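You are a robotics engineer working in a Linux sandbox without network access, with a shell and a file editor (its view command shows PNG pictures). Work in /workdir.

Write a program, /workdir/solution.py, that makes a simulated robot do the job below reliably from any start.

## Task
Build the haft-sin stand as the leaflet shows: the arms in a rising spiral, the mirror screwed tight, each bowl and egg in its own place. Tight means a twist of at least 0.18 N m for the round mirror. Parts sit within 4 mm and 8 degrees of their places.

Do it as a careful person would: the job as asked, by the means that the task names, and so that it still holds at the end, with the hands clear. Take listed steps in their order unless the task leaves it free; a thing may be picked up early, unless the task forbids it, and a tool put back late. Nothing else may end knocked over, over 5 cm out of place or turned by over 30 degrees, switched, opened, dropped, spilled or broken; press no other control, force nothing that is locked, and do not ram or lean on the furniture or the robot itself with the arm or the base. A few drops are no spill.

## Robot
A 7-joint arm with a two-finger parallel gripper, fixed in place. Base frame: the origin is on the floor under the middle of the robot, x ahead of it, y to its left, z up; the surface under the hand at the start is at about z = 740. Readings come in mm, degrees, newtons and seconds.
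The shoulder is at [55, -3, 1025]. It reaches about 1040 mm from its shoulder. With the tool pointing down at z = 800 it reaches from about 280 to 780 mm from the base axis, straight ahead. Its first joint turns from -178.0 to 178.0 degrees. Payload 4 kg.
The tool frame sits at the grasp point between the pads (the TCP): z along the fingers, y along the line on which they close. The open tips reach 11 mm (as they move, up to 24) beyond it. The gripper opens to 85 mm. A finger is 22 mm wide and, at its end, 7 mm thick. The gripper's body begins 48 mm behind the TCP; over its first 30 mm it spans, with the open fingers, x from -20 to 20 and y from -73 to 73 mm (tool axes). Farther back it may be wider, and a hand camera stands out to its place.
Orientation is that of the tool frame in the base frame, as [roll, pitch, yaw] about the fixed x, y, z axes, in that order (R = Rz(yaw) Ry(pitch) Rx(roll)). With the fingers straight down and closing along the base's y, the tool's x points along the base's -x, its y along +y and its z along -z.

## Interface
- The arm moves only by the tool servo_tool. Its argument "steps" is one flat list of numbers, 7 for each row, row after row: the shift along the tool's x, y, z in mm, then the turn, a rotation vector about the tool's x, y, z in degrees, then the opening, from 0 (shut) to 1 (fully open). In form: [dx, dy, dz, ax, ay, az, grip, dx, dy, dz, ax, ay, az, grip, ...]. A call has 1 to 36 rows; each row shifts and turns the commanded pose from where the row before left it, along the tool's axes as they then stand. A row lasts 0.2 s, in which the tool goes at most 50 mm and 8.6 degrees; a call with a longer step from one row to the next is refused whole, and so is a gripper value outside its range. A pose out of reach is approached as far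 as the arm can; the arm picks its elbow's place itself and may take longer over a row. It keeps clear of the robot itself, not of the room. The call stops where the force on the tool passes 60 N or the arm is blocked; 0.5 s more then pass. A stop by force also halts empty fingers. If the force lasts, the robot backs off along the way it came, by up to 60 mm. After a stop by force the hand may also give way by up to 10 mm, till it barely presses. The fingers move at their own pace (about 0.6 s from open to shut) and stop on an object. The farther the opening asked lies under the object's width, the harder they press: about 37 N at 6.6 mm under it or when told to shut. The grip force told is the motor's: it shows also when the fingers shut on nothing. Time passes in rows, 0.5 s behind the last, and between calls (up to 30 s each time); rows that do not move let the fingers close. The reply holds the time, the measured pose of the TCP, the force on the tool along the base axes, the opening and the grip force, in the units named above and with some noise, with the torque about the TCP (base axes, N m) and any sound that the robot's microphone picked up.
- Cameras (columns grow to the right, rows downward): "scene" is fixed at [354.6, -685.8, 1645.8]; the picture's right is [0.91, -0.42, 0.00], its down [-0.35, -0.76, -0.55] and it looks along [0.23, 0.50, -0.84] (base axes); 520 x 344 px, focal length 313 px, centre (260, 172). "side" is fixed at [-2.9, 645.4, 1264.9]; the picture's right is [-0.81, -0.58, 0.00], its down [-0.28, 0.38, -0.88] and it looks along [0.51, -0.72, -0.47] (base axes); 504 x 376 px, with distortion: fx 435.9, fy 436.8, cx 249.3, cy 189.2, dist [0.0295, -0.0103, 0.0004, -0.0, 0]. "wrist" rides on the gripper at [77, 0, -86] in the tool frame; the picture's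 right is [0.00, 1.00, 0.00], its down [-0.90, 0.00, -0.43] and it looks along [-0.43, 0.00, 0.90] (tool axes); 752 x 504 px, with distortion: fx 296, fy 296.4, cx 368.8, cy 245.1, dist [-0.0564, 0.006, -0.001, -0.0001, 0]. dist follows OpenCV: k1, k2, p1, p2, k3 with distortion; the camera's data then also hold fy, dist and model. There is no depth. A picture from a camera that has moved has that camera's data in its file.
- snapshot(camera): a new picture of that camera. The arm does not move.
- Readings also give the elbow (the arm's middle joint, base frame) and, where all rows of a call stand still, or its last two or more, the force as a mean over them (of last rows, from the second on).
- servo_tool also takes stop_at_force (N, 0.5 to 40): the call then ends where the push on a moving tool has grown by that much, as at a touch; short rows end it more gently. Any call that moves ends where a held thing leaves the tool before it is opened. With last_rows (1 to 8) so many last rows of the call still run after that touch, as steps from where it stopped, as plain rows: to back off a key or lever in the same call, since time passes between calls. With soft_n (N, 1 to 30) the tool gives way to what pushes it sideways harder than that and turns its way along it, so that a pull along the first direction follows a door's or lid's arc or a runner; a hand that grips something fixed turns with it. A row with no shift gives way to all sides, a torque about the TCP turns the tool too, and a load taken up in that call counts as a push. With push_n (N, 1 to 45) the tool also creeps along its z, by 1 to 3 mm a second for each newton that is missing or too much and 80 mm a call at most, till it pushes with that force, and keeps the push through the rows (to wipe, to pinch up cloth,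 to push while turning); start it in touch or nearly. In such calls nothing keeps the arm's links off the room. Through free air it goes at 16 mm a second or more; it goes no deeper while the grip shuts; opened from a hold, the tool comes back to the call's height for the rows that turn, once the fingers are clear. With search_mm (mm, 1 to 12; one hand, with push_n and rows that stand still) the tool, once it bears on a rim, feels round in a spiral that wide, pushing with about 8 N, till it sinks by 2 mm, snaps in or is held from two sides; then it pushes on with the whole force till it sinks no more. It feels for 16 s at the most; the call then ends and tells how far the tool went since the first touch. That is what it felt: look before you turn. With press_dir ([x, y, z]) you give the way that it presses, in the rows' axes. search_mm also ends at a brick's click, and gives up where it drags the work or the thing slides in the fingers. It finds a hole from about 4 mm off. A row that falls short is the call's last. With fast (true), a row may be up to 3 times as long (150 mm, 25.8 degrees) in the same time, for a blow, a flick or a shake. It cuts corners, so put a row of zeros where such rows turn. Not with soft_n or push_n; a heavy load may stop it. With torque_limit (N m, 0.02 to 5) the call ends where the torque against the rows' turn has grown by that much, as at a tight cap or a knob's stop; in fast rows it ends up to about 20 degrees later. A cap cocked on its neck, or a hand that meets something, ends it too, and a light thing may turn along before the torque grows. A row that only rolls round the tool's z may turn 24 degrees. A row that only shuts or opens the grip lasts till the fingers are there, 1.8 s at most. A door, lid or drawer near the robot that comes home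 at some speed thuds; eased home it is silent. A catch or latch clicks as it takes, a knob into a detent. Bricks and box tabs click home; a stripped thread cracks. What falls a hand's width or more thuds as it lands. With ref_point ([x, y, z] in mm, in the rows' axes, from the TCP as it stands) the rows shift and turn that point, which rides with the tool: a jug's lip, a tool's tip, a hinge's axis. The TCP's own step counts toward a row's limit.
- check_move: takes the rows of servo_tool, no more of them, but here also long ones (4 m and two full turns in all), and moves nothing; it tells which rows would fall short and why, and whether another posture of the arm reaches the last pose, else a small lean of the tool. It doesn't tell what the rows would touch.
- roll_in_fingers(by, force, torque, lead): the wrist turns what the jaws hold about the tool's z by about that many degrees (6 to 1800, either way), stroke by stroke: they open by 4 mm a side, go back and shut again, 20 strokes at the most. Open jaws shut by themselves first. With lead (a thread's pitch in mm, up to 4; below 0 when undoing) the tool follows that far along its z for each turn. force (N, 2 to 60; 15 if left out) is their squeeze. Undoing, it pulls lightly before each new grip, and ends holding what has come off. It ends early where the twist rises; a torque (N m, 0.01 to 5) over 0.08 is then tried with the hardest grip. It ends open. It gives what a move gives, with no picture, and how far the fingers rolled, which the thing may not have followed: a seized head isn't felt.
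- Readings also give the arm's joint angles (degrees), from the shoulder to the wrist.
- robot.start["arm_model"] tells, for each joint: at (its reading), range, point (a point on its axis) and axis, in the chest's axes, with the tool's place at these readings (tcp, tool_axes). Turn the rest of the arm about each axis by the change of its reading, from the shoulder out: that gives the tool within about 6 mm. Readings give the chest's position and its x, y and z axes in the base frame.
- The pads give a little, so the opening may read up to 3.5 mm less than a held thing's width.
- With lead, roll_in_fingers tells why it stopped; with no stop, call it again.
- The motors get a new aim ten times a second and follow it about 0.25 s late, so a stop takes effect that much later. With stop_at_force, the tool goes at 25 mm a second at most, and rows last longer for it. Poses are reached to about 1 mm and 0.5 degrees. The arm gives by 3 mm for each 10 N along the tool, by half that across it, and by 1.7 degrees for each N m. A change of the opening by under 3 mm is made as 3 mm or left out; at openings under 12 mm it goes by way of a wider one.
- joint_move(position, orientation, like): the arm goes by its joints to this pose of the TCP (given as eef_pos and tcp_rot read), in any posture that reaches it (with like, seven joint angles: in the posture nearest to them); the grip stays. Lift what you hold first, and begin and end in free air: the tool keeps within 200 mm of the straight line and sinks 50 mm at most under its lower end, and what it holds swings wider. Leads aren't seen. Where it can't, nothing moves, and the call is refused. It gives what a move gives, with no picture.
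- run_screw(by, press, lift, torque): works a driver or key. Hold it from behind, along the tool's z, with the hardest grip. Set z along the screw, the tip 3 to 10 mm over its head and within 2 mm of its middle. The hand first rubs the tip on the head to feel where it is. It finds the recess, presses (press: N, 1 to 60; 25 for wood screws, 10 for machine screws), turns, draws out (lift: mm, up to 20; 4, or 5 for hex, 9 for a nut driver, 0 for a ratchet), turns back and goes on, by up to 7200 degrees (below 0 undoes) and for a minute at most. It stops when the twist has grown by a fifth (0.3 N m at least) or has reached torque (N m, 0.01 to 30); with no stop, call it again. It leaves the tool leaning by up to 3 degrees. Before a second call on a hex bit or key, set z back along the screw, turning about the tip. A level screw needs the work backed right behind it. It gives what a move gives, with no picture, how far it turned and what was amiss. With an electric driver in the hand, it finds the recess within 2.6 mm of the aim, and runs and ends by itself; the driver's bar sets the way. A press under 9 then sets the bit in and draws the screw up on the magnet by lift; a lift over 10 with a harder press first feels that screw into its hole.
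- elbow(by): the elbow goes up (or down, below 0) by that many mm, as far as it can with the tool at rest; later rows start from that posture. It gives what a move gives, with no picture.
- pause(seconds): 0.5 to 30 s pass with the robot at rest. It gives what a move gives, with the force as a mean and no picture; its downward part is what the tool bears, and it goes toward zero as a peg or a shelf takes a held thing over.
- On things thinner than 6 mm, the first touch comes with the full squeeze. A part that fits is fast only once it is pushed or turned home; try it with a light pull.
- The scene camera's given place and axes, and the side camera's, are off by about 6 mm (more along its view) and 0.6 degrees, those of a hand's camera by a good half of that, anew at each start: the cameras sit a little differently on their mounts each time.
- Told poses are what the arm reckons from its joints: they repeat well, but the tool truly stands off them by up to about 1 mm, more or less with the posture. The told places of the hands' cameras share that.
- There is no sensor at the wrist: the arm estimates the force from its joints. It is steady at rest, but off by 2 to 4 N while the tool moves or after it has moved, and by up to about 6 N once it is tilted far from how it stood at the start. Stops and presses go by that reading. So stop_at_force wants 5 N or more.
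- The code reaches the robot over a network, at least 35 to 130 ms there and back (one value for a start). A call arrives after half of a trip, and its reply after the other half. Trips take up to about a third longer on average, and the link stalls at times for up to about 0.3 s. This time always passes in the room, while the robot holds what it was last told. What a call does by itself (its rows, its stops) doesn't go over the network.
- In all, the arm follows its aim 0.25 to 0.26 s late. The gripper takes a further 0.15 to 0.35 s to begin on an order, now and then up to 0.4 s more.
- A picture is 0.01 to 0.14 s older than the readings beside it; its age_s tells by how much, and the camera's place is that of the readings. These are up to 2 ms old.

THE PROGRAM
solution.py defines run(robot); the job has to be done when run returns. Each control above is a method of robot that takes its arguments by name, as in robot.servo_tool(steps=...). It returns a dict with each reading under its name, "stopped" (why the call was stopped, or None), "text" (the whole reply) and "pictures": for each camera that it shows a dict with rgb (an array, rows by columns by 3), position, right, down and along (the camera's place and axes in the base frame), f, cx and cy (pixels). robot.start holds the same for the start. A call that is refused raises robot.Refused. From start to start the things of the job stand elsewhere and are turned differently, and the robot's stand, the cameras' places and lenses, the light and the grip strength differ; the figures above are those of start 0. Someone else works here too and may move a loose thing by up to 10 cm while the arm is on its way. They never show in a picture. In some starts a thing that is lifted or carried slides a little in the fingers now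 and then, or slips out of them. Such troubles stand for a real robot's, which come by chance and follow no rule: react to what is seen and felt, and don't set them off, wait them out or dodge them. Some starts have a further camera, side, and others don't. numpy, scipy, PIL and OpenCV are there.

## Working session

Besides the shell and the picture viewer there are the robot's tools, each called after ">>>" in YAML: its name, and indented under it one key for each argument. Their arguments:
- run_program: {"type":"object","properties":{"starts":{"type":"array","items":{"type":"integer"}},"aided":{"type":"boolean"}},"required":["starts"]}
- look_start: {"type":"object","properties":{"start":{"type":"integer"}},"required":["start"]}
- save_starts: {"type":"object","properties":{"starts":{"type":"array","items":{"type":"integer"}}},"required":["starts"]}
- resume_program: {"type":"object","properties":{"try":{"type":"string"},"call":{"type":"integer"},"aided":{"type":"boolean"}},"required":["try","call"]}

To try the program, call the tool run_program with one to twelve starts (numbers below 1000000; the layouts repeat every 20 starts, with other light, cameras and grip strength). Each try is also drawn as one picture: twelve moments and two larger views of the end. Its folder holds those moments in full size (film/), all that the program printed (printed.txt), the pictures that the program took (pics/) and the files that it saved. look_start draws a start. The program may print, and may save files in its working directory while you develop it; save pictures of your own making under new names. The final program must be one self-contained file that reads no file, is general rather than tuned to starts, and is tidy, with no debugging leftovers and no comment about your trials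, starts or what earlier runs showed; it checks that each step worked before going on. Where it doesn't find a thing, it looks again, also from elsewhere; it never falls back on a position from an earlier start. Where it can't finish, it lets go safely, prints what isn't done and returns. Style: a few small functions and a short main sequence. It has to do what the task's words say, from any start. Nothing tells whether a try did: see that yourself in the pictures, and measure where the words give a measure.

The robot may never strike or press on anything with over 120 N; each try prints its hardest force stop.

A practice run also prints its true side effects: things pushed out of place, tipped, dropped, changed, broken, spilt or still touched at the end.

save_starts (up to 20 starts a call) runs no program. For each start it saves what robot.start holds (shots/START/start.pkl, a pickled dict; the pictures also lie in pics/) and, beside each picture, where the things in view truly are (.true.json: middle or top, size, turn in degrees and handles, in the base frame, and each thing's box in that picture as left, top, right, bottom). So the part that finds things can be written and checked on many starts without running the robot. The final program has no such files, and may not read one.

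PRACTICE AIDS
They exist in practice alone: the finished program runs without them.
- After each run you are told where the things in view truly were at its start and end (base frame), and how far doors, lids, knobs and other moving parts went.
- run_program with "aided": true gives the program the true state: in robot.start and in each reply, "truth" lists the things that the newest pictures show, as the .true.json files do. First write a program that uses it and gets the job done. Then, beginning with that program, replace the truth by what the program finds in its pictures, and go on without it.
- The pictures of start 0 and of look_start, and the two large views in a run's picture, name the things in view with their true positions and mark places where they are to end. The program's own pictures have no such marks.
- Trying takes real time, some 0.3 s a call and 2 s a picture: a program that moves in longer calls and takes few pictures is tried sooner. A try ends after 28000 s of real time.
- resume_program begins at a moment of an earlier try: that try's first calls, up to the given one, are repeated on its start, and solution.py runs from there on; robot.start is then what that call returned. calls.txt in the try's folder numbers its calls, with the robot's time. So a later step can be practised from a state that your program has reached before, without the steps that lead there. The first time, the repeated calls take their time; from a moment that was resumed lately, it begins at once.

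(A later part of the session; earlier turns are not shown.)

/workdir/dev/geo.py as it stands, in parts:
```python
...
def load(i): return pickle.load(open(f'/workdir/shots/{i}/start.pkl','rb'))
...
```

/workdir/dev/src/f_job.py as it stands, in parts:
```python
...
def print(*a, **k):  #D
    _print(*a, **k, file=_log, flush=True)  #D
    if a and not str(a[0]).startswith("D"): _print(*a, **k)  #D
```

>>> run_program:
  starts: [80,81,82,83,84,85,86,87,88,89]

```text
start 80: the program ran to its end; ended at 2519 s after 1311 calls; force stops 0; side effects: none; picture: runs/043_start80/film.png
truly, at the start (base frame, mm): marble base middle [578.0, -100.0, 814.0], turned -88.0 degrees; ring arm middle [412.0, 252.0, 753.0], turned 180.0 degrees; ring arm middle [410.0, 189.0, 753.0], turned 0.0 degrees; ring arm middle [412.0, 126.0, 753.0], turned 180.0 degrees; ring arm middle [410.0, 315.0, 753.0], turned 0.0 degrees; ring arm middle [577.0, 315.0, 753.0], turned 180.0 degrees; ring arm middle [574.0, 252.0, 753.0], turned 0.0 degrees; ring arm middle [576.0, 188.0, 753.0], turned 180.0 degrees; small bowl of garlic middle [582.0, -464.0, 776.0], turned -85.0 degrees; small bowl of wheat sprouts middle [487.0, -386.0, 774.0], turned -85.0 degrees; small bowl of samanu pudding middle [566.0, -292.0, 762.0], turned -85.0 degrees; small bowl of senjed berries middle [391.0, -308.0, 766.0], turned -85.0 degrees; small bowl of apple middle [495.0, -472.0, 776.0], turned -85.0 degrees; small bowl of sumac middle [574.0, -378.0, 766.0], turned -85.0 degrees; small bowl of coins middle [479.0, -300.0, 764.0], turned -85.0 degrees; red painted egg middle [330.0, -432.0, 773.0], turned -85.0 degrees
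truly, at the end (base frame, mm): marble base middle [578.0, -100.0, 814.0], turned -88.0 degrees; ring arm middle [638.0, -56.0, 853.0], turned 77.0 degrees; ring arm middle [585.0, -100.0, 783.0], turned -178.0 degrees; ring arm middle [639.0, -141.0, 811.0], turned -76.0 degrees; ring arm middle [667.0, -79.0, 839.0], turned 26.0 degrees; ring arm middle [602.0, -133.0, 797.0], turned -127.0 degrees; ring arm middle [668.0, -116.0, 825.0], turned -25.0 degrees; ring arm middle [601.0, -64.0, 867.0], turned 128.0 degrees; small bowl of garlic middle [703.0, -133.0, 853.0], turned -83.0 degrees; small bowl of wheat sprouts middle [546.0, -101.0, 809.0], turned 6.0 degrees; small bowl of samanu pudding middle [579.0, -164.0, 811.0], turned 47.0 degrees; small bowl of senjed berries middle [648.0, -178.0, 829.0], turned 58.0 degrees; small bowl of apple middle [701.0, -62.0, 867.0], turned -140.0 degrees; small bowl of sumac middle [646.0, -19.0, 871.0], turned -53.0 degrees; small bowl of coins middle [577.0, -33.0, 883.0], turned -122.0 degrees; red painted egg middle [488.0, -34.0, 779.0], turned 176.0 degrees
The stand is built.

start 81: the program ran to its end; ended at 2484 s after 1336 calls; force stops 0; side effects: none; picture: runs/043_start81/film.png
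truly, at the start (base frame, mm): marble base middle [460.0, 453.0, 814.0], turned -49.0 degrees; ring arm middle [117.0, 606.0, 753.0], turned -137.0 degrees; ring arm middle [158.0, 558.0, 753.0], turned 43.0 degrees; ring arm middle [203.0, 514.0, 753.0], turned -137.0 degrees; ring arm middle [72.0, 651.0, 753.0], turned 43.0 degrees; ring arm middle [193.0, 764.0, 753.0], turned -137.0 degrees; ring arm middle [235.0, 717.0, 753.0], turned 43.0 degrees; ring arm middle [280.0, 672.0, 753.0], turned -137.0 degrees; small bowl of garlic middle [771.0, 198.0, 776.0], turned -45.0 degrees; small bowl of wheat sprouts middle [648.0, 198.0, 774.0], turned -45.0 degrees; small bowl of samanu pudding middle [650.0, 321.0, 762.0], turned -45.0 degrees; small bowl of senjed berries middle [524.0, 198.0, 766.0], turned -45.0 degrees; small bowl of apple middle [708.0, 136.0, 776.0], turned -45.0 degrees; small bowl of sumac middle [710.0, 260.0, 766.0], turned -45.0 degrees; small bowl of coins middle [587.0, 259.0, 764.0], turned -45.0 degrees; red painted egg middle [556.0, 63.0, 773.0], turned -45.0 degrees
truly, at the end (base frame, mm): marble base middle [460.0, 453.0, 814.0], turned -50.0 degrees; ring arm middle [481.0, 525.0, 853.0], turned 114.0 degrees; ring arm middle [518.0, 525.0, 839.0], turned 64.0 degrees; ring arm middle [456.0, 496.0, 867.0], turned 165.0 degrees; ring arm middle [541.0, 495.0, 825.0], turned 13.0 degrees; ring arm middle [465.0, 457.0, 783.0], turned -140.0 degrees; ring arm middle [533.0, 458.0, 811.0], turned -38.0 degrees; ring arm middle [499.0, 442.0, 797.0], turned -89.0 degrees; small bowl of garlic middle [579.0, 503.0, 853.0], turned -45.0 degrees; small bowl of wheat sprouts middle [436.0, 432.0, 809.0], turned -25.0 degrees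; small bowl of samanu pudding middle [501.0, 404.0, 811.0], turned -36.0 degrees; small bowl of senjed berries middle [563.0, 435.0, 829.0], turned -35.0 degrees; small bowl of apple middle [534.0, 558.0, 867.0], turned -94.0 degrees; small bowl of sumac middle [465.0, 559.0, 871.0], turned -65.0 degrees; small bowl of coins middle [419.0, 505.0, 883.0], turned -35.0 degrees; red painted egg middle [350.0, 449.0, 779.0], turned -146.0 degrees
The stand is built.

start 82: the program ran to its end; ended at 2766 s after 1248 calls; force stops 0; side effects: none; picture: runs/043_start82/film.png
truly, at the start (base frame, mm): marble base middle [381.0, 480.0, 814.0], turned -69.0 degrees; ring arm middle [29.0, 612.0, 753.0], turned -136.0 degrees; ring arm middle [70.0, 565.0, 753.0], turned 44.0 degrees; ring arm middle [116.0, 521.0, 753.0], turned -136.0 degrees; ring arm middle [-17.0, 657.0, 753.0], turned 44.0 degrees; ring arm middle [104.0, 771.0, 753.0], turned -136.0 degrees; ring arm middle [146.0, 724.0, 753.0], turned 44.0 degrees; ring arm middle [191.0, 680.0, 753.0], turned -136.0 degrees; small bowl of garlic middle [663.0, 214.0, 776.0], turned -44.0 degrees; small bowl of wheat sprouts middle [540.0, 211.0, 774.0], turned -44.0 degrees; small bowl of samanu pudding middle [540.0, 335.0, 762.0], turned -44.0 degrees; small bowl of senjed berries middle [417.0, 209.0, 766.0], turned -44.0 degrees; small bowl of apple middle [602.0, 151.0, 776.0], turned -44.0 degrees; small bowl of sumac middle [602.0, 274.0, 766.0], turned -44.0 degrees; small bowl of coins middle [478.0, 272.0, 764.0], turned -44.0 degrees; red painted egg middle [451.0, 75.0, 773.0], turned -44.0 degrees
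truly, at the end (base frame, mm): marble base middle [381.0, 480.0, 814.0], turned -69.0 degrees; ring arm middle [29.0, 612.0, 753.0], turned -136.0 degrees; ring arm middle [70.0, 565.0, 753.0], turned 44.0 degrees; ring arm middle [116.0, 521.0, 753.0], turned -136.0 degrees; ring arm middle [-17.0, 657.0, 753.0], turned 44.0 degrees; ring arm middle [387.0, 483.0, 781.0], turned -159.0 degrees; ring arm middle [146.0, 724.0, 753.0], turned 44.0 degrees; ring arm middle [365.0, 538.0, 769.0], turned 18.0 degrees; small bowl of garlic middle [663.0, 214.0, 776.0], turned -44.0 degrees; small bowl of wheat sprouts middle [540.0, 211.0, 774.0], turned -44.0 degrees; small bowl of samanu pudding middle [540.0, 335.0, 762.0], turned -44.0 degrees; small bowl of senjed berries middle [417.0, 209.0, 766.0], turned -44.0 degrees; small bowl of apple middle [602.0, 151.0, 776.0], turned -44.0 degrees; small bowl of sumac middle [602.0, 274.0, 766.0], turned -44.0 degrees; small bowl of coins middle [478.0, 272.0, 764.0], turned -44.0 degrees; red painted egg middle [451.0, 75.0, 773.0], turned -44.0 degrees
Trouble: a move was stopped (the held thing left the tool; the commanded pose is now the measured one)
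Trouble: there is no way to grasp an arm
Trouble: there is no way to grasp an arm
Trouble: there is no way to grasp an arm
Trouble: there is no way to grasp an arm
Trouble: there is no way to grasp an arm
Trouble: there is no way to grasp an arm
Trouble: there is no way to grasp an arm
Trouble: there is no way to grasp an arm
Trouble: there is no way to grasp an arm
Trouble: there is no way to grasp an arm
Trouble: there is no way to grasp an arm
Not done: an arm is not in place; the mirror is not in place; sprouts is not in place; samanu is not in place; senjed is not in place; garlic is not in place; apple is not in place; sumac is not in place; coins is not in place; yellow egg is not in place; blue egg is not in place; red egg is not in place; pink egg is not in place; the mirror is not tight

start 83: the program ran to its end; ended at 2500 s after 1335 calls; force stops 0; side effects: none; picture: runs/043_start83/film.png
truly, at the start (base frame, mm): marble base middle [569.0, 92.0, 814.0], turned -88.0 degrees; ring arm middle [382.0, 438.0, 753.0], turned -172.0 degrees; ring arm middle [388.0, 375.0, 753.0], turned 8.0 degrees; ring arm middle [400.0, 313.0, 753.0], turned -172.0 degrees; ring arm middle [370.0, 500.0, 753.0], turned 8.0 degrees; ring arm middle [535.0, 524.0, 753.0], turned -172.0 degrees; ring arm middle [542.0, 461.0, 753.0], turned 8.0 degrees; ring arm middle [553.0, 399.0, 753.0], turned -172.0 degrees; small bowl of garlic middle [568.0, -298.0, 776.0], turned -90.0 degrees; small bowl of wheat sprouts middle [481.0, -211.0, 774.0], turned -90.0 degrees; small bowl of samanu pudding middle [569.0, -125.0, 762.0], turned -90.0 degrees; small bowl of senjed berries middle [393.0, -124.0, 766.0], turned -90.0 degrees; small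 bowl of apple middle [480.0, -298.0, 776.0], turned -90.0 degrees; small bowl of sumac middle [569.0, -212.0, 766.0], turned -90.0 degrees; small bowl of coins middle [481.0, -125.0, 764.0], turned -90.0 degrees; red painted egg middle [320.0, -242.0, 773.0], turned -90.0 degrees
truly, at the end (base frame, mm): marble base middle [569.0, 92.0, 814.0], turned -88.0 degrees; ring arm middle [592.0, 128.0, 867.0], turned 128.0 degrees; ring arm middle [659.0, 113.0, 839.0], turned 25.0 degrees; ring arm middle [629.0, 137.0, 853.0], turned 76.0 degrees; ring arm middle [576.0, 93.0, 783.0], turned -178.0 degrees; ring arm middle [593.0, 59.0, 797.0], turned -127.0 degrees; ring arm middle [659.0, 75.0, 825.0], turned -26.0 degrees; ring arm middle [630.0, 52.0, 811.0], turned -77.0 degrees; small bowl of garlic middle [694.0, 59.0, 853.0], turned -88.0 degrees; small bowl of wheat sprouts middle [537.0, 92.0, 809.0], turned 12.0 degrees; small bowl of samanu pudding middle [570.0, 28.0, 811.0], turned -78.0 degrees; small bowl of senjed berries middle [639.0, 15.0, 829.0], turned -127.0 degrees; small bowl of apple middle [694.0, 128.0, 867.0], turned -148.0 degrees; small bowl of sumac middle [638.0, 174.0, 871.0], turned -108.0 degrees; small bowl of coins middle [569.0, 158.0, 883.0], turned -78.0 degrees; red painted egg middle [480.0, 158.0, 779.0], turned -179.0 degrees
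The stand is built.

start 84: the program ran to its end; ended at 2755 s after 1463 calls; force stops 0; side effects: none; picture: runs/043_start84/film.png
truly, at the start (base frame, mm): marble base middle [558.0, -91.0, 814.0], turned -100.0 degrees; ring arm middle [390.0, 284.0, 753.0], turned -179.0 degrees; ring arm middle [389.0, 220.0, 753.0], turned 1.0 degrees; ring arm middle [392.0, 157.0, 753.0], turned -179.0 degrees; ring arm middle [386.0, 347.0, 753.0], turned 1.0 degrees; ring arm middle [552.0, 350.0, 753.0], turned -179.0 degrees; ring arm middle [551.0, 287.0, 753.0], turned 1.0 degrees; ring arm middle [555.0, 224.0, 753.0], turned -179.0 degrees; small bowl of garlic middle [579.0, -508.0, 776.0], turned -92.0 degrees; small bowl of wheat sprouts middle [494.0, -418.0, 774.0], turned -92.0 degrees; small bowl of samanu pudding middle [585.0, -335.0, 762.0], turned -92.0 degrees; small bowl of senjed berries middle [409.0, -329.0, 766.0], turned -92.0 degrees; small bowl of apple middle [491.0, -505.0, 776.0], turned -92.0 degrees; small bowl of sumac middle [582.0, -421.0, 766.0], turned -92.0 degrees; small bowl of coins middle [497.0, -332.0, 764.0], turned -92.0 degrees; red painted egg middle [333.0, -444.0, 773.0], turned -92.0 degrees
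truly, at the end (base frame, mm): marble base middle [564.0, -75.0, 814.0], turned -93.0 degrees; ring arm middle [626.0, -35.0, 852.0], turned 74.0 degrees; ring arm middle [571.0, -75.0, 783.0], turned 177.0 degrees; ring arm middle [586.0, -110.0, 797.0], turned -131.0 degrees; ring arm middle [653.0, -98.0, 824.0], turned -29.0 degrees; ring arm middle [623.0, -120.0, 811.0], turned -78.0 degrees; ring arm middle [655.0, -60.0, 838.0], turned 23.0 degrees; ring arm middle [590.0, -43.0, 854.0], turned 126.0 degrees; small bowl of garlic middle [579.0, -508.0, 776.0], turned -92.0 degrees; small bowl of wheat sprouts middle [493.0, -418.0, 774.0], turned -92.0 degrees; small bowl of samanu pudding middle [585.0, -335.0, 762.0], turned -92.0 degrees; small bowl of senjed berries middle [409.0, -329.0, 766.0], turned -92.0 degrees; small bowl of apple middle [491.0, -505.0, 776.0], turned -92.0 degrees; small bowl of sumac middle [582.0, -421.0, 766.0], turned -92.0 degrees; small bowl of coins middle [497.0, -332.0, 764.0], turned -92.0 degrees; red painted egg middle [333.0, -444.0, 773.0], turned -92.0 degrees
Trouble: the mirror is not held well
Trouble: an arm is not in its place
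Trouble: an arm is not in its place
Trouble: an arm is not in its place
Trouble: an arm is not in its place
Trouble: an arm is not in its place
Trouble: an arm is not in its place
Trouble: an arm is not in its place
Trouble: an arm is not in its place
Trouble: an arm is not in its place
Trouble: an arm is not in its place
Trouble: an arm is not in its place
Not done: the mirror is not in place; sprouts is not in place; samanu is not in place; senjed is not in place; garlic is not in place; apple is not in place; sumac is not in place; coins is not in place; yellow egg is not in place; blue egg is not in place; red egg is not in place; pink egg is not in place; the mirror is not tight

start 85: the program ran to its end; ended at 2453 s after 1268 calls; force stops 0; side effects: none; picture: runs/043_start85/film.png
truly, at the start (base frame, mm): marble base middle [435.0, 533.0, 814.0], turned -51.0 degrees; ring arm middle [53.0, 645.0, 753.0], turned -139.0 degrees; ring arm middle [93.0, 596.0, 753.0], turned 41.0 degrees; ring arm middle [136.0, 549.0, 753.0], turned -139.0 degrees; ring arm middle [10.0, 692.0, 753.0], turned 41.0 degrees; ring arm middle [137.0, 800.0, 753.0], turned -139.0 degrees; ring arm middle [176.0, 751.0, 753.0], turned 41.0 degrees; ring arm middle [219.0, 704.0, 753.0], turned -139.0 degrees; small bowl of garlic middle [712.0, 247.0, 776.0], turned -49.0 degrees; small bowl of wheat sprouts middle [588.0, 254.0, 774.0], turned -49.0 degrees; small bowl of samanu pudding middle [598.0, 377.0, 762.0], turned -49.0 degrees; small bowl of senjed berries middle [465.0, 262.0, 766.0], turned -49.0 degrees; small bowl of apple middle [645.0, 189.0, 776.0], turned -49.0 degrees; small bowl of sumac middle [655.0, 312.0, 766.0], turned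 -49.0 degrees; small bowl of coins middle [532.0, 320.0, 764.0], turned -49.0 degrees; red painted egg middle [488.0, 126.0, 773.0], turned -49.0 degrees
truly, at the end (base frame, mm): marble base middle [435.0, 533.0, 814.0], turned -51.0 degrees; ring arm middle [474.0, 521.0, 797.0], turned -90.0 degrees; ring arm middle [517.0, 574.0, 825.0], turned 13.0 degrees; ring arm middle [493.0, 603.0, 839.0], turned 63.0 degrees; ring arm middle [508.0, 537.0, 811.0], turned -38.0 degrees; ring arm middle [440.0, 537.0, 783.0], turned -141.0 degrees; ring arm middle [455.0, 604.0, 853.0], turned 115.0 degrees; ring arm middle [431.0, 574.0, 867.0], turned 167.0 degrees; small bowl of garlic middle [554.0, 583.0, 853.0], turned -51.0 degrees; small bowl of wheat sprouts middle [410.0, 513.0, 809.0], turned 40.0 degrees; small bowl of samanu pudding middle [475.0, 482.0, 811.0], turned -30.0 degrees; small bowl of senjed berries middle [539.0, 514.0, 829.0], turned -31.0 degrees; small bowl of apple middle [511.0, 637.0, 867.0], turned -10.0 degrees; small bowl of sumac middle [439.0, 639.0, 871.0], turned -70.0 degrees; small bowl of coins middle [395.0, 582.0, 883.0], turned -50.0 degrees; red painted egg middle [324.0, 533.0, 779.0], turned -140.0 degrees
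The stand is built.

start 86: the program ran to its end; ended at 2621 s after 1310 calls; force stops 0; side effects: none; picture: runs/043_start86/film.png
truly, at the start (base frame, mm): marble base middle [420.0, 443.0, 814.0], turned -41.0 degrees; ring arm middle [81.0, 589.0, 753.0], turned -144.0 degrees; ring arm middle [116.0, 536.0, 753.0], turned 36.0 degrees; ring arm middle [155.0, 486.0, 753.0], turned -144.0 degrees; ring arm middle [43.0, 639.0, 753.0], turned 36.0 degrees; ring arm middle [178.0, 736.0, 753.0], turned -144.0 degrees; ring arm middle [213.0, 683.0, 753.0], turned 36.0 degrees; ring arm middle [252.0, 633.0, 753.0], turned -144.0 degrees; small bowl of garlic middle [725.0, 175.0, 776.0], turned -41.0 degrees; small bowl of wheat sprouts middle [602.0, 166.0, 774.0], turned -41.0 degrees; small bowl of samanu pudding middle [595.0, 289.0, 762.0], turned -41.0 degrees; small bowl of senjed berries middle [479.0, 156.0, 766.0], turned -41.0 degrees; small bowl of apple middle [667.0, 109.0, 776.0], turned -41.0 degrees; small bowl of sumac middle [660.0, 232.0, 766.0], turned -41.0 degrees; small bowl of coins middle [537.0, 223.0, 764.0], turned -41.0 degrees; red painted egg middle [521.0, 24.0, 773.0], turned -41.0 degrees
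truly, at the end (base frame, mm): marble base middle [420.0, 443.0, 814.0], turned -42.0 degrees; ring arm middle [491.0, 459.0, 811.0], turned -29.0 degrees; ring arm middle [466.0, 522.0, 839.0], turned 72.0 degrees; ring arm middle [429.0, 516.0, 853.0], turned 124.0 degrees; ring arm middle [424.0, 448.0, 783.0], turned -131.0 degrees; ring arm middle [461.0, 437.0, 797.0], turned -80.0 degrees; ring arm middle [494.0, 497.0, 825.0], turned 22.0 degrees; ring arm middle [409.0, 483.0, 867.0], turned 176.0 degrees; small bowl of garlic middle [529.0, 511.0, 853.0], turned -33.0 degrees; small bowl of wheat sprouts middle [399.0, 419.0, 809.0], turned -13.0 degrees; small bowl of samanu pudding middle [468.0, 400.0, 811.0], turned 97.0 degrees; small bowl of senjed berries middle [525.0, 440.0, 829.0], turned -83.0 degrees; small bowl of apple middle [478.0, 558.0, 867.0], turned -102.0 degrees; small bowl of sumac middle [407.0, 548.0, 871.0], turned 127.0 degrees; small bowl of coins middle [372.0, 486.0, 883.0], turned -83.0 degrees; red painted egg middle [310.0, 424.0, 779.0], turned -131.0 degrees
The stand is built.

start 87: the program ran to its end; ended at 2565 s after 1384 calls; force stops 0; side effects: none; picture: runs/043_start87/film.png
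truly, at the start (base frame, mm): marble base middle [423.0, 468.0, 814.0], turned -34.0 degrees; ring arm middle [107.0, 600.0, 753.0], turned -133.0 degrees; ring arm middle [152.0, 555.0, 753.0], turned 47.0 degrees; ring arm middle [200.0, 514.0, 753.0], turned -133.0 degrees; ring arm middle [59.0, 641.0, 753.0], turned 47.0 degrees; ring arm middle [172.0, 763.0, 753.0], turned -133.0 degrees; ring arm middle [217.0, 718.0, 753.0], turned 47.0 degrees; ring arm middle [265.0, 677.0, 753.0], turned -133.0 degrees; small bowl of garlic middle [738.0, 224.0, 776.0], turned -41.0 degrees; small bowl of wheat sprouts middle [615.0, 214.0, 774.0], turned -41.0 degrees; small bowl of samanu pudding middle [607.0, 338.0, 762.0], turned -41.0 degrees; small bowl of senjed berries middle [492.0, 204.0, 766.0], turned -41.0 degrees; small bowl of apple middle [680.0, 158.0, 776.0], turned -41.0 degrees; small bowl of sumac middle [672.0, 281.0, 766.0], turned -41.0 degrees; small bowl of coins middle [550.0, 271.0, 764.0], turned -41.0 degrees; red painted egg middle [534.0, 73.0, 773.0], turned -41.0 degrees
truly, at the end (base frame, mm): marble base middle [423.0, 469.0, 814.0], turned -34.0 degrees; ring arm middle [423.0, 544.0, 853.0], turned 130.0 degrees; ring arm middle [459.0, 553.0, 839.0], turned 79.0 degrees; ring arm middle [407.0, 509.0, 867.0], turned -179.0 degrees; ring arm middle [490.0, 531.0, 825.0], turned 29.0 degrees; ring arm middle [426.0, 474.0, 783.0], turned -125.0 degrees; ring arm middle [491.0, 494.0, 811.0], turned -23.0 degrees; ring arm middle [463.0, 468.0, 797.0], turned -74.0 degrees; small bowl of garlic middle [523.0, 550.0, 853.0], turned -35.0 degrees; small bowl of wheat sprouts middle [405.0, 442.0, 809.0], turned 174.0 degrees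; small bowl of samanu pudding middle [475.0, 432.0, 811.0], turned -25.0 degrees; small bowl of senjed berries middle [527.0, 479.0, 829.0], turned 94.0 degrees; small bowl of apple middle [466.0, 591.0, 867.0], turned -106.0 degrees; small bowl of sumac middle [399.0, 573.0, 871.0], turned -65.0 degrees; small bowl of coins middle [370.0, 508.0, 883.0], turned -86.0 degrees; red painted egg middle [317.0, 435.0, 779.0], turned -126.0 degrees
The stand is built.

start 88: the program ran to its end; ended at 2433 s after 1280 calls; force stops 0; side effects: none; picture: runs/043_start88/film.png
truly, at the start (base frame, mm): marble base middle [425.0, 512.0, 814.0], turned -47.0 degrees; ring arm middle [65.0, 679.0, 753.0], turned -145.0 degrees; ring arm middle [99.0, 626.0, 753.0], turned 35.0 degrees; ring arm middle [137.0, 575.0, 753.0], turned -145.0 degrees; ring arm middle [27.0, 730.0, 753.0], turned 35.0 degrees; ring arm middle [163.0, 825.0, 753.0], turned -145.0 degrees; ring arm middle [197.0, 771.0, 753.0], turned 35.0 degrees; ring arm middle [235.0, 721.0, 753.0], turned -145.0 degrees; small bowl of garlic middle [711.0, 248.0, 776.0], turned -41.0 degrees; small bowl of wheat sprouts middle [588.0, 239.0, 774.0], turned -41.0 degrees; small bowl of samanu pudding middle [581.0, 362.0, 762.0], turned -41.0 degrees; small bowl of senjed berries middle [465.0, 229.0, 766.0], turned -41.0 degrees; small bowl of apple middle [653.0, 182.0, 776.0], turned -41.0 degrees; small bowl of sumac middle [646.0, 305.0, 766.0], turned -41.0 degrees; small bowl of coins middle [523.0, 296.0, 764.0], turned -41.0 degrees; red painted egg middle [507.0, 97.0, 773.0], turned -41.0 degrees
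truly, at the end (base frame, mm): marble base middle [425.0, 512.0, 814.0], turned -47.0 degrees; ring arm middle [440.0, 585.0, 853.0], turned 119.0 degrees; ring arm middle [498.0, 522.0, 811.0], turned -34.0 degrees; ring arm middle [418.0, 554.0, 867.0], turned 170.0 degrees; ring arm middle [504.0, 559.0, 825.0], turned 16.0 degrees; ring arm middle [465.0, 503.0, 797.0], turned -86.0 degrees; ring arm middle [478.0, 587.0, 839.0], turned 67.0 degrees; ring arm middle [430.0, 517.0, 783.0], turned -137.0 degrees; small bowl of garlic middle [541.0, 569.0, 853.0], turned 2.0 degrees; small bowl of wheat sprouts middle [402.0, 490.0, 809.0], turned -128.0 degrees; small bowl of samanu pudding middle [469.0, 465.0, 811.0], turned -37.0 degrees; small bowl of senjed berries middle [529.0, 501.0, 829.0], turned -27.0 degrees; small bowl of apple middle [493.0, 622.0, 867.0], turned -88.0 degrees; small bowl of sumac middle [421.0, 618.0, 871.0], turned -58.0 degrees; small bowl of coins middle [381.0, 561.0, 883.0], turned -37.0 degrees; red painted egg middle [316.0, 502.0, 779.0], turned -58.0 degrees
The stand is built.

start 89: the program ran to its end; ended at 3389 s after 1785 calls; force stops 0; side effects: none; picture: runs/043_start89/film.png
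truly, at the start (base frame, mm): marble base middle [540.0, 21.0, 814.0], turned -101.0 degrees; ring arm middle [397.0, 333.0, 753.0], turned 180.0 degrees; ring arm middle [395.0, 270.0, 753.0], turned 0.0 degrees; ring arm middle [397.0, 207.0, 753.0], turned 180.0 degrees; ring arm middle [395.0, 397.0, 753.0], turned 0.0 degrees; ring arm middle [561.0, 396.0, 753.0], turned 180.0 degrees; ring arm middle [559.0, 333.0, 753.0], turned 0.0 degrees; ring arm middle [561.0, 270.0, 753.0], turned 180.0 degrees; small bowl of garlic middle [585.0, -395.0, 776.0], turned -90.0 degrees; small bowl of wheat sprouts middle [497.0, -308.0, 774.0], turned -90.0 degrees; small bowl of samanu pudding middle [585.0, -222.0, 762.0], turned -90.0 degrees; small bowl of senjed berries middle [409.0, -222.0, 766.0], turned -90.0 degrees; small bowl of apple middle [497.0, -395.0, 776.0], turned -90.0 degrees; small bowl of sumac middle [585.0, -308.0, 766.0], turned -90.0 degrees; small bowl of coins middle [497.0, -222.0, 764.0], turned -90.0 degrees; red painted egg middle [337.0, -340.0, 773.0], turned -90.0 degrees
truly, at the end (base frame, mm): marble base middle [566.0, 66.0, 814.0], turned -146.0 degrees; ring arm middle [610.0, 65.0, 867.0], turned 68.0 degrees; ring arm middle [597.0, -19.0, 825.0], turned -85.0 degrees; ring arm middle [562.0, -6.0, 811.0], turned -136.0 degrees; ring arm middle [569.0, 61.0, 783.0], turned 124.0 degrees; ring arm middle [550.0, 29.0, 797.0], turned 174.0 degrees; ring arm middle [630.0, 0.0, 839.0], turned -34.0 degrees; ring arm middle [635.0, 37.0, 853.0], turned 17.0 degrees; small bowl of garlic middle [601.0, -58.0, 853.0], turned -57.0 degrees; small bowl of wheat sprouts middle [549.0, 93.0, 809.0], turned -26.0 degrees; small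 bowl of samanu pudding middle [513.0, 33.0, 811.0], turned -157.0 degrees; small bowl of senjed berries middle [535.0, -33.0, 829.0], turned 33.0 degrees; small bowl of apple middle [662.0, -21.0, 867.0], turned -157.0 degrees; small bowl of sumac middle [672.0, 48.0, 871.0], turned -57.0 degrees; small bowl of coins middle [625.0, 100.0, 883.0], turned -87.0 degrees; red painted egg middle [575.0, 177.0, 779.0], turned -127.0 degrees
Trouble: the mirror is not where it was
Trouble: the mirror is not on the post
Trouble: the mirror is not on the post
Trouble: the base is not where it was
The stand is built.
```

```bash
cd /workdir/runs; ls 043_start84 043_start84/film; cat 043_start84/printed.txt | head -5
```

```text
043_start84:
calls.txt
film
film.png
pics
printed.txt
solution.py

043_start84/film:
00_0s.png
01_82s.png
02_138s.png
03_248s.png
04_387s.png
05_617s.png
06_942s.png
07_1200s.png
08_1528s.png
09_1879s.png
10_2317s.png
11_2755s.png
Trouble: the mirror is not held well
Trouble: an arm is not in its place
Trouble: an arm is not in its place
Trouble: an arm is not in its place
Trouble: an arm is not in its place
```

View /workdir/runs/043_start84/film.png

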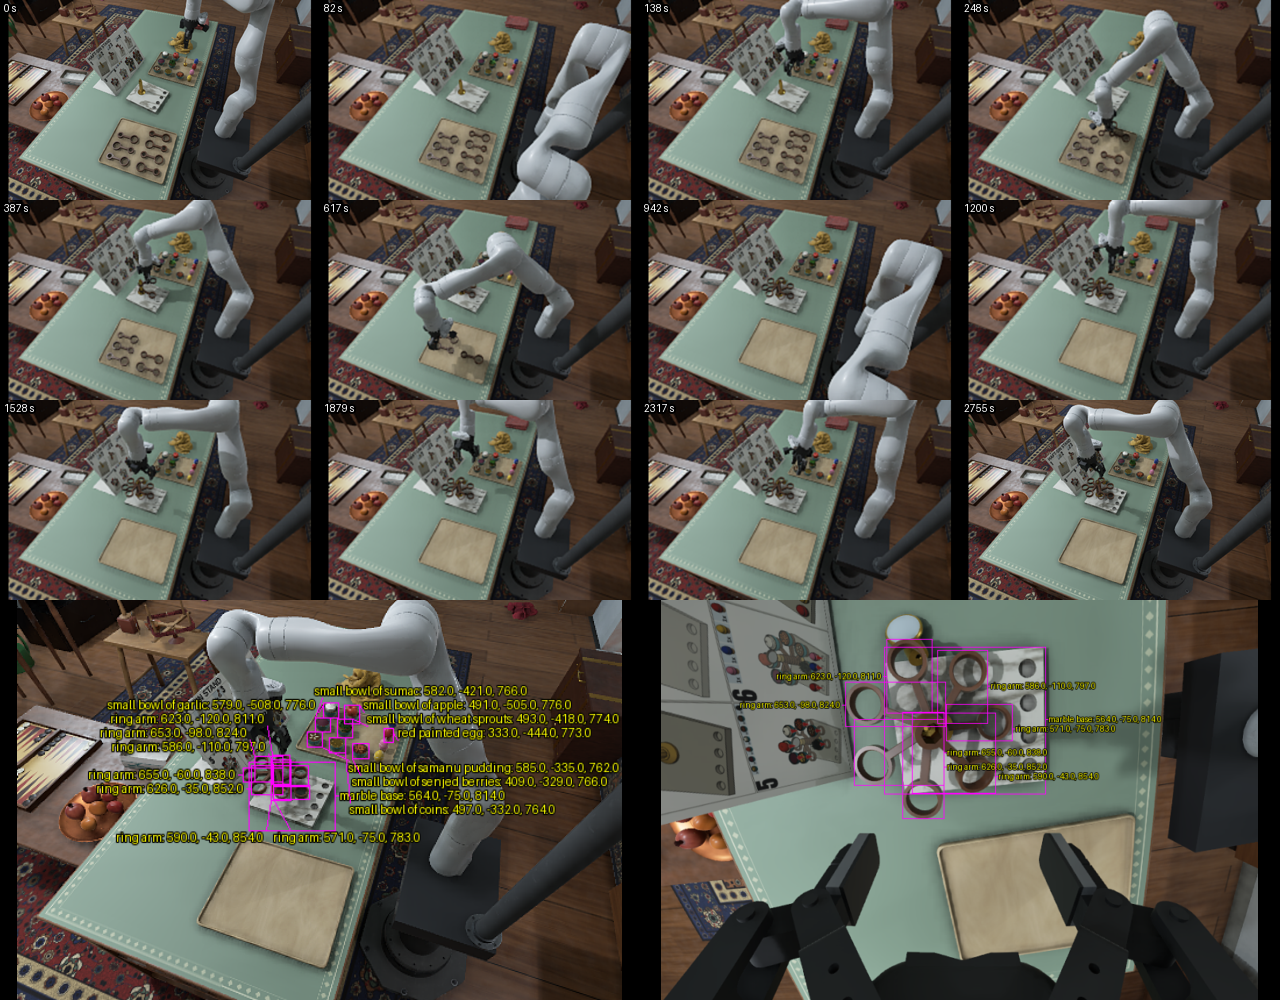

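```bash
cd /workdir; cat > dev/strip.py <<'E'
import cv2,numpy as np,json,glob,sys
run,t0,t1=sys.argv[1],float(sys.argv[2]),float(sys.argv[3]); cols=int(sys.argv[4]) if len(sys.argv)>4 else 3; sc=float(sys.argv[5]) if len(sys.argv)>5 else .65
T=[(int(l.split()[0]),float(l.split()[1])) for l in open(f'/workdir/runs/{run}/calls.txt') if 'snapshot' in l]
fs=sorted(glob.glob(f'/workdir/runs/{run}/pics/*wrist.png'),key=lambda f:int(f.split('/')[-1].split('_')[0]))
n=min(len(T),len(fs)); sel=[(f,c) for f,c in zip(fs[-n:],T[-n:]) if t0<=c[1]<=t1]
ims=[]
for f,c in sel:
    im=cv2.resize(cv2.imread(f),None,fx=sc,fy=sc,interpolation=cv2.INTER_AREA); cv2.putText(im,f"{c[0]} {c[1]}",(4,16),0,.55,(0,255,255),1,cv2.LINE_AA); ims.append(im)
    print(c,f.split('/')[-1],json.load(open(f[:-4]+'.json'))['position'])
while len(ims)%cols: ims.append(0*ims[0])
cv2.imwrite('/workdir/dev/a.png',np.vstack([np.hstack(ims[i:i+cols]) for i in range(0,len(ims),cols)]))
E
awk '$2>740 && $2<930' runs/043_start84/calls.txt | awk '{printf "%s:%s:%s ", $1,$2,substr($4,1,5)}'; echo; python dev/strip.py 043_start84 770 900 3 0.6
```

```text
357:740.1:joint 358:742.6:joint 359:744.9:joint 360:745.9:joint 361:746.9:joint 362:747.9:joint 363:748.9:joint 364:750.1:joint 365:751.0:joint 366:752.0:joint 367:752.9:servo 368:753.9:pause 369:754.0:snaps 370:755.8:servo 371:756.5:servo 372:763.1:servo 373:764.1:pause 374:764.2:snaps 375:770.9:servo 376:772.1:servo 377:773.8:servo 378:774.9:pause 379:774.9:snaps 380:776.9:servo 381:780.5:servo 382:782.2:joint 383:785.0:joint 384:787.9:joint 385:789.3:joint 386:796.0:servo 387:797.0:pause 388:797.1:snaps 389:798.6:servo 390:801.2:servo 391:802.2:pause 392:802.3:snaps 393:805.6:servo 394:806.6:pause 395:806.7:snaps 396:807.7:servo 397:808.8:servo 398:810.7:servo 399:811.7:joint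 400:812.7:joint 401:813.7:joint 402:815.1:joint 403:816.0:joint 404:818.4:joint 405:819.3:joint 406:820.3:joint 407:821.1:servo 408:822.2:pause 409:822.2:snaps 410:824.0:servo 411:824.8:servo 412:831.6:servo 413:832.6:pause 414:832.7:snaps 415:835.9:servo 416:837.1:servo 417:838.8:servo 418:839.9:pause 419:839.9:snaps 420:841.4:servo 421:844.4:servo 422:845.7:joint 423:849.1:joint 424:852.6:joint 425:856.1:joint 426:858.0:joint 427:864.5:servo 428:865.5:pause 429:865.6:snaps 430:867.1:servo 431:869.6:servo 432:870.7:pause 433:870.8:snaps 434:873.9:servo 435:875.0:pause 436:875.0:snaps 437:876.3:servo 438:878.1:servo 439:881.6:servo 440:882.6:joint 441:883.5:joint 442:884.5:joint 443:885.5:joint 444:886.4:joint 445:887.4:joint 446:888.4:joint 447:890.4:joint 448:891.6:joint 449:892.6:joint 450:893.5:joint 451:894.6:servo 452:895.7:pause 453:895.7:snaps 454:897.1:pause 455:898.3:servo 456:902.2:servo 457:903.8:servo 458:907.2:servo 459:909.2:joint 460:911.0:joint 461:912.1:pause 462:912.1:snaps 463:914.4:joint 464:915.5:pause 465:915.5:snaps 466:917.9:joint 467:918.9:pause 468:919.0:snaps 469:921.3:joint 470:922.4:pause 471:922.5:snaps 472:924.8:joint 473:925.8:pause 474:925.9:snaps 475:928.2:joint 476:929.3:pause 477:929.3:snaps 
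(379, 774.9) 424_wrist.png [653.9, 11.9, 1020.8]
(388, 797.1) 433_wrist.png [478.7, 222.5, 943.3]
(392, 802.3) 437_wrist.png [479.1, 224.1, 906.2]
(395, 806.7) 441_wrist.png [478.6, 223.1, 858.4]
(409, 822.2) 455_wrist.png [550.7, 7.1, 1006.6]
(414, 832.7) 460_wrist.png [550.4, 5.0, 981.3]
(419, 839.9) 465_wrist.png [550.5, 4.8, 1036.3]
(429, 865.6) 476_wrist.png [402.8, -548.6, 949.9]
(433, 870.8) 480_wrist.png [401.9, -547.9, 911.5]
(436, 875.0) 483_wrist.png [402.1, -547.9, 863.2]
(453, 895.7) 501_wrist.png [678.6, -120.7, 1011.8]
```

View /workdir/dev/a.png

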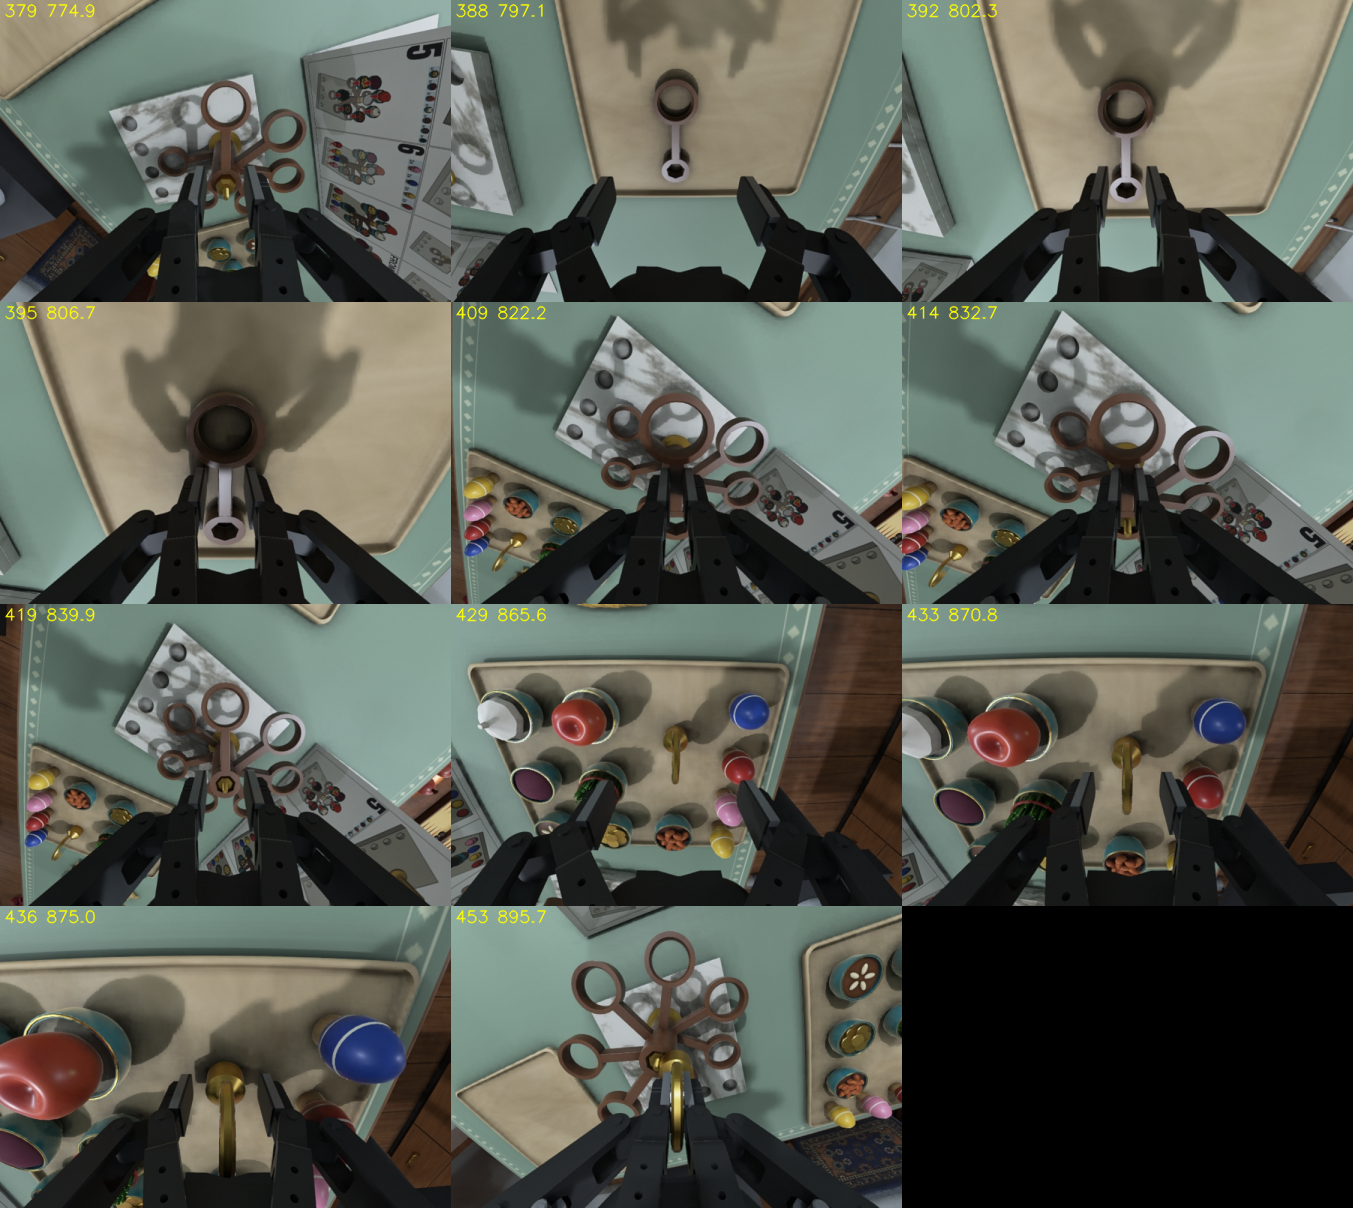

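```bash
cd /workdir; python dev/strip.py 043_start84 1010 1090 2 0.95 | tail -8
```

```text
(528, 1037.7) 580_wrist.png [584.4, -79.2, 1119.6]
(534, 1048.0) 586_wrist.png [507.1, -65.2, 1108.8]
(538, 1053.4) 590_wrist.png [631.0, -82.6, 1146.4]
(544, 1063.7) 596_wrist.png [585.6, -72.1, 1119.5]
(553, 1079.8) 606_wrist.png [198.7, -482.8, 1187.0]
(556, 1083.4) 609_wrist.png [391.2, -560.2, 1182.9]
(559, 1086.9) 612_wrist.png [415.9, -354.4, 1186.2]
```

View /workdir/dev/a.png

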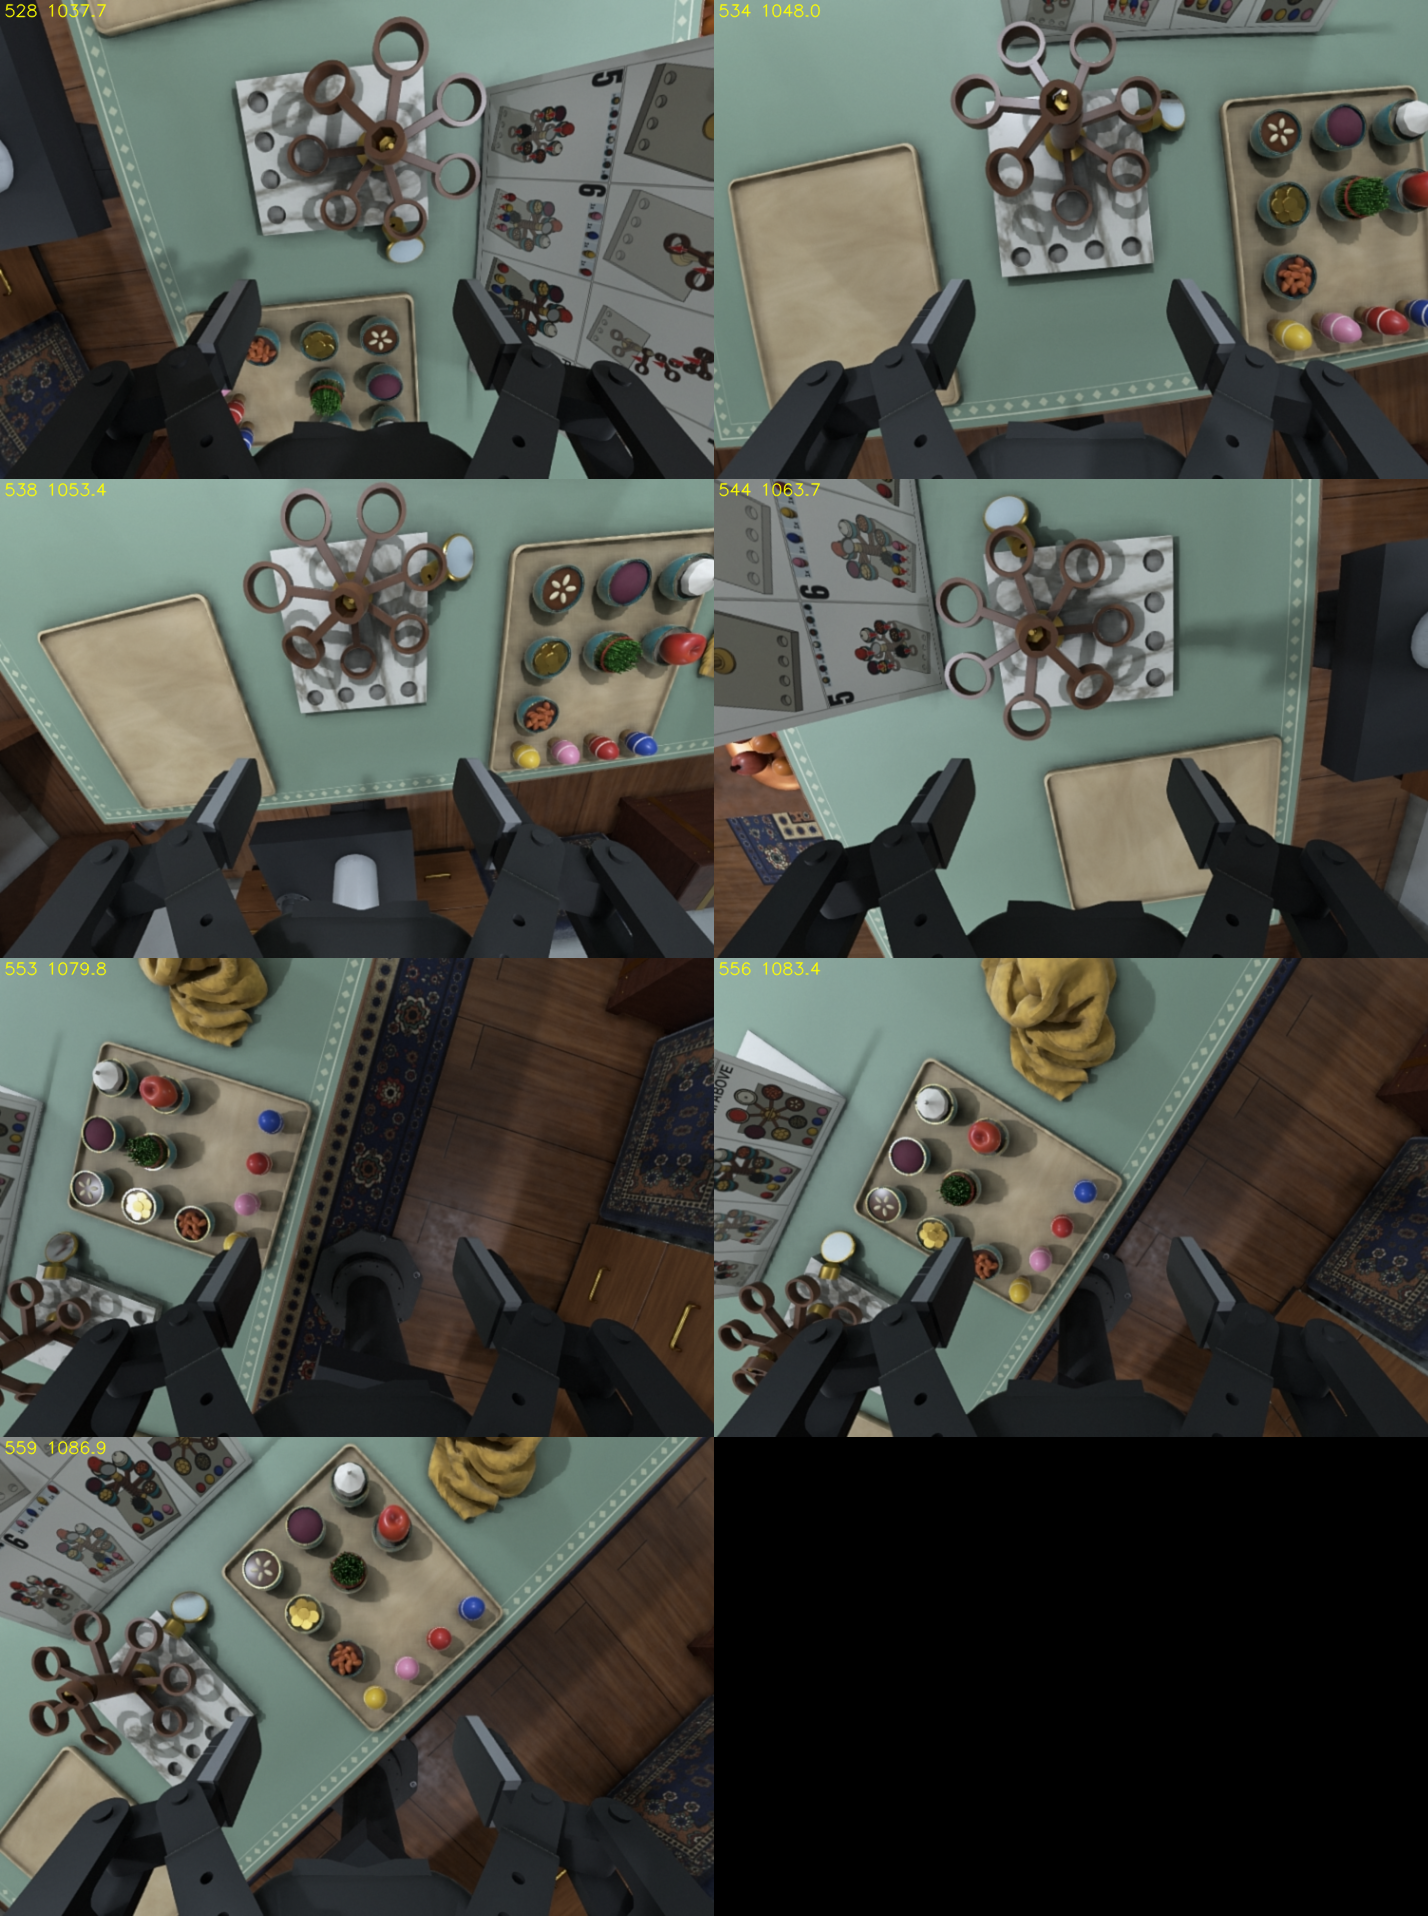

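```bash
cd /workdir; awk '$2>190 && $2<420' runs/043_start82/calls.txt | awk '{printf "%s:%s:%s ", $1,$2,substr($4,1,5)}' | cut -c1-2500; echo; python dev/strip.py 043_start82 200 335 3 0.6 | tail -20
```

```text
96:213.1:servo 97:215.1:joint 98:219.1:joint 99:223.4:joint 100:226.9:joint 101:230.3:joint 102:232.5:joint 103:235.4:joint 104:242.0:servo 105:243.1:pause 106:243.2:snaps 107:244.7:servo 108:247.3:servo 109:248.4:pause 110:248.5:snaps 111:251.8:servo 112:252.9:pause 113:253.0:snaps 114:253.9:servo 115:255.1:servo 116:257.0:servo 117:258.6:joint 118:259.9:joint 119:261.0:joint 120:262.4:joint 121:263.5:joint 122:264.7:joint 123:265.8:joint 124:266.9:joint 125:267.8:servo 126:268.9:pause 127:269.0:snaps 128:270.8:servo 129:271.6:servo 130:278.1:servo 131:279.2:pause 132:279.3:snaps 133:287.9:servo 134:295.5:servo 135:299.1:servo 136:303.8:servo 137:305.4:servo 138:307.2:servo 139:308.3:pause 140:308.4:snaps 141:311.3:servo 142:317.8:servo 143:321.4:joint 144:328.1:servo 145:329.2:pause 146:329.3:snaps 147:330.8:servo 148:333.5:servo 149:334.6:pause 150:334.6:snaps 151:338.0:servo 152:339.1:pause 153:339.1:snaps 154:340.3:servo 155:341.5:servo 156:343.4:servo 157:344.7:joint 158:345.8:joint 159:347.1:joint 160:348.2:joint 161:350.9:joint 162:353.6:joint 163:356.3:joint 164:358.9:joint 165:361.7:joint 166:363.0:joint 167:364.1:pause 168:365.2:servo 169:369.1:servo 170:370.9:servo 171:374.2:servo 172:376.9:joint 173:378.7:joint 174:382.7:servo 175:384.4:servo 176:385.5:pause 177:385.6:snaps 178:387.9:servo 179:389.0:pause 180:389.1:snaps 181:391.4:joint 182:392.4:pause 183:392.5:snaps 184:394.9:joint 185:395.9:pause 186:396.0:snaps 187:398.4:joint 188:399.4:pause 189:399.5:snaps 190:401.9:joint 191:402.9:pause 192:403.0:snaps 193:405.4:joint 194:406.5:pause 195:406.6:snaps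 196:408.9:joint 197:410.0:pause 198:410.1:snaps 199:412.6:joint 200:413.7:pause 201:413.7:snaps 202:416.1:joint 203:417.2:pause 204:417.3:snaps 205:419.8:joint 

(106, 243.2) 132_wrist.png [30.9, 701.0, 921.8]
(110, 248.5) 136_wrist.png [31.3, 700.6, 885.7]
(113, 253.0) 139_wrist.png [31.2, 701.2, 838.4]
(127, 269.0) 155_wrist.png [292.8, 445.7, 986.3]
(132, 279.3) 160_wrist.png [292.0, 445.9, 957.4]
(140, 308.4) 170_wrist.png [291.9, 446.6, 925.4]
(146, 329.3) 177_wrist.png [136.0, 626.6, 943.9]
(150, 334.6) 181_wrist.png [135.7, 627.3, 905.9]
```

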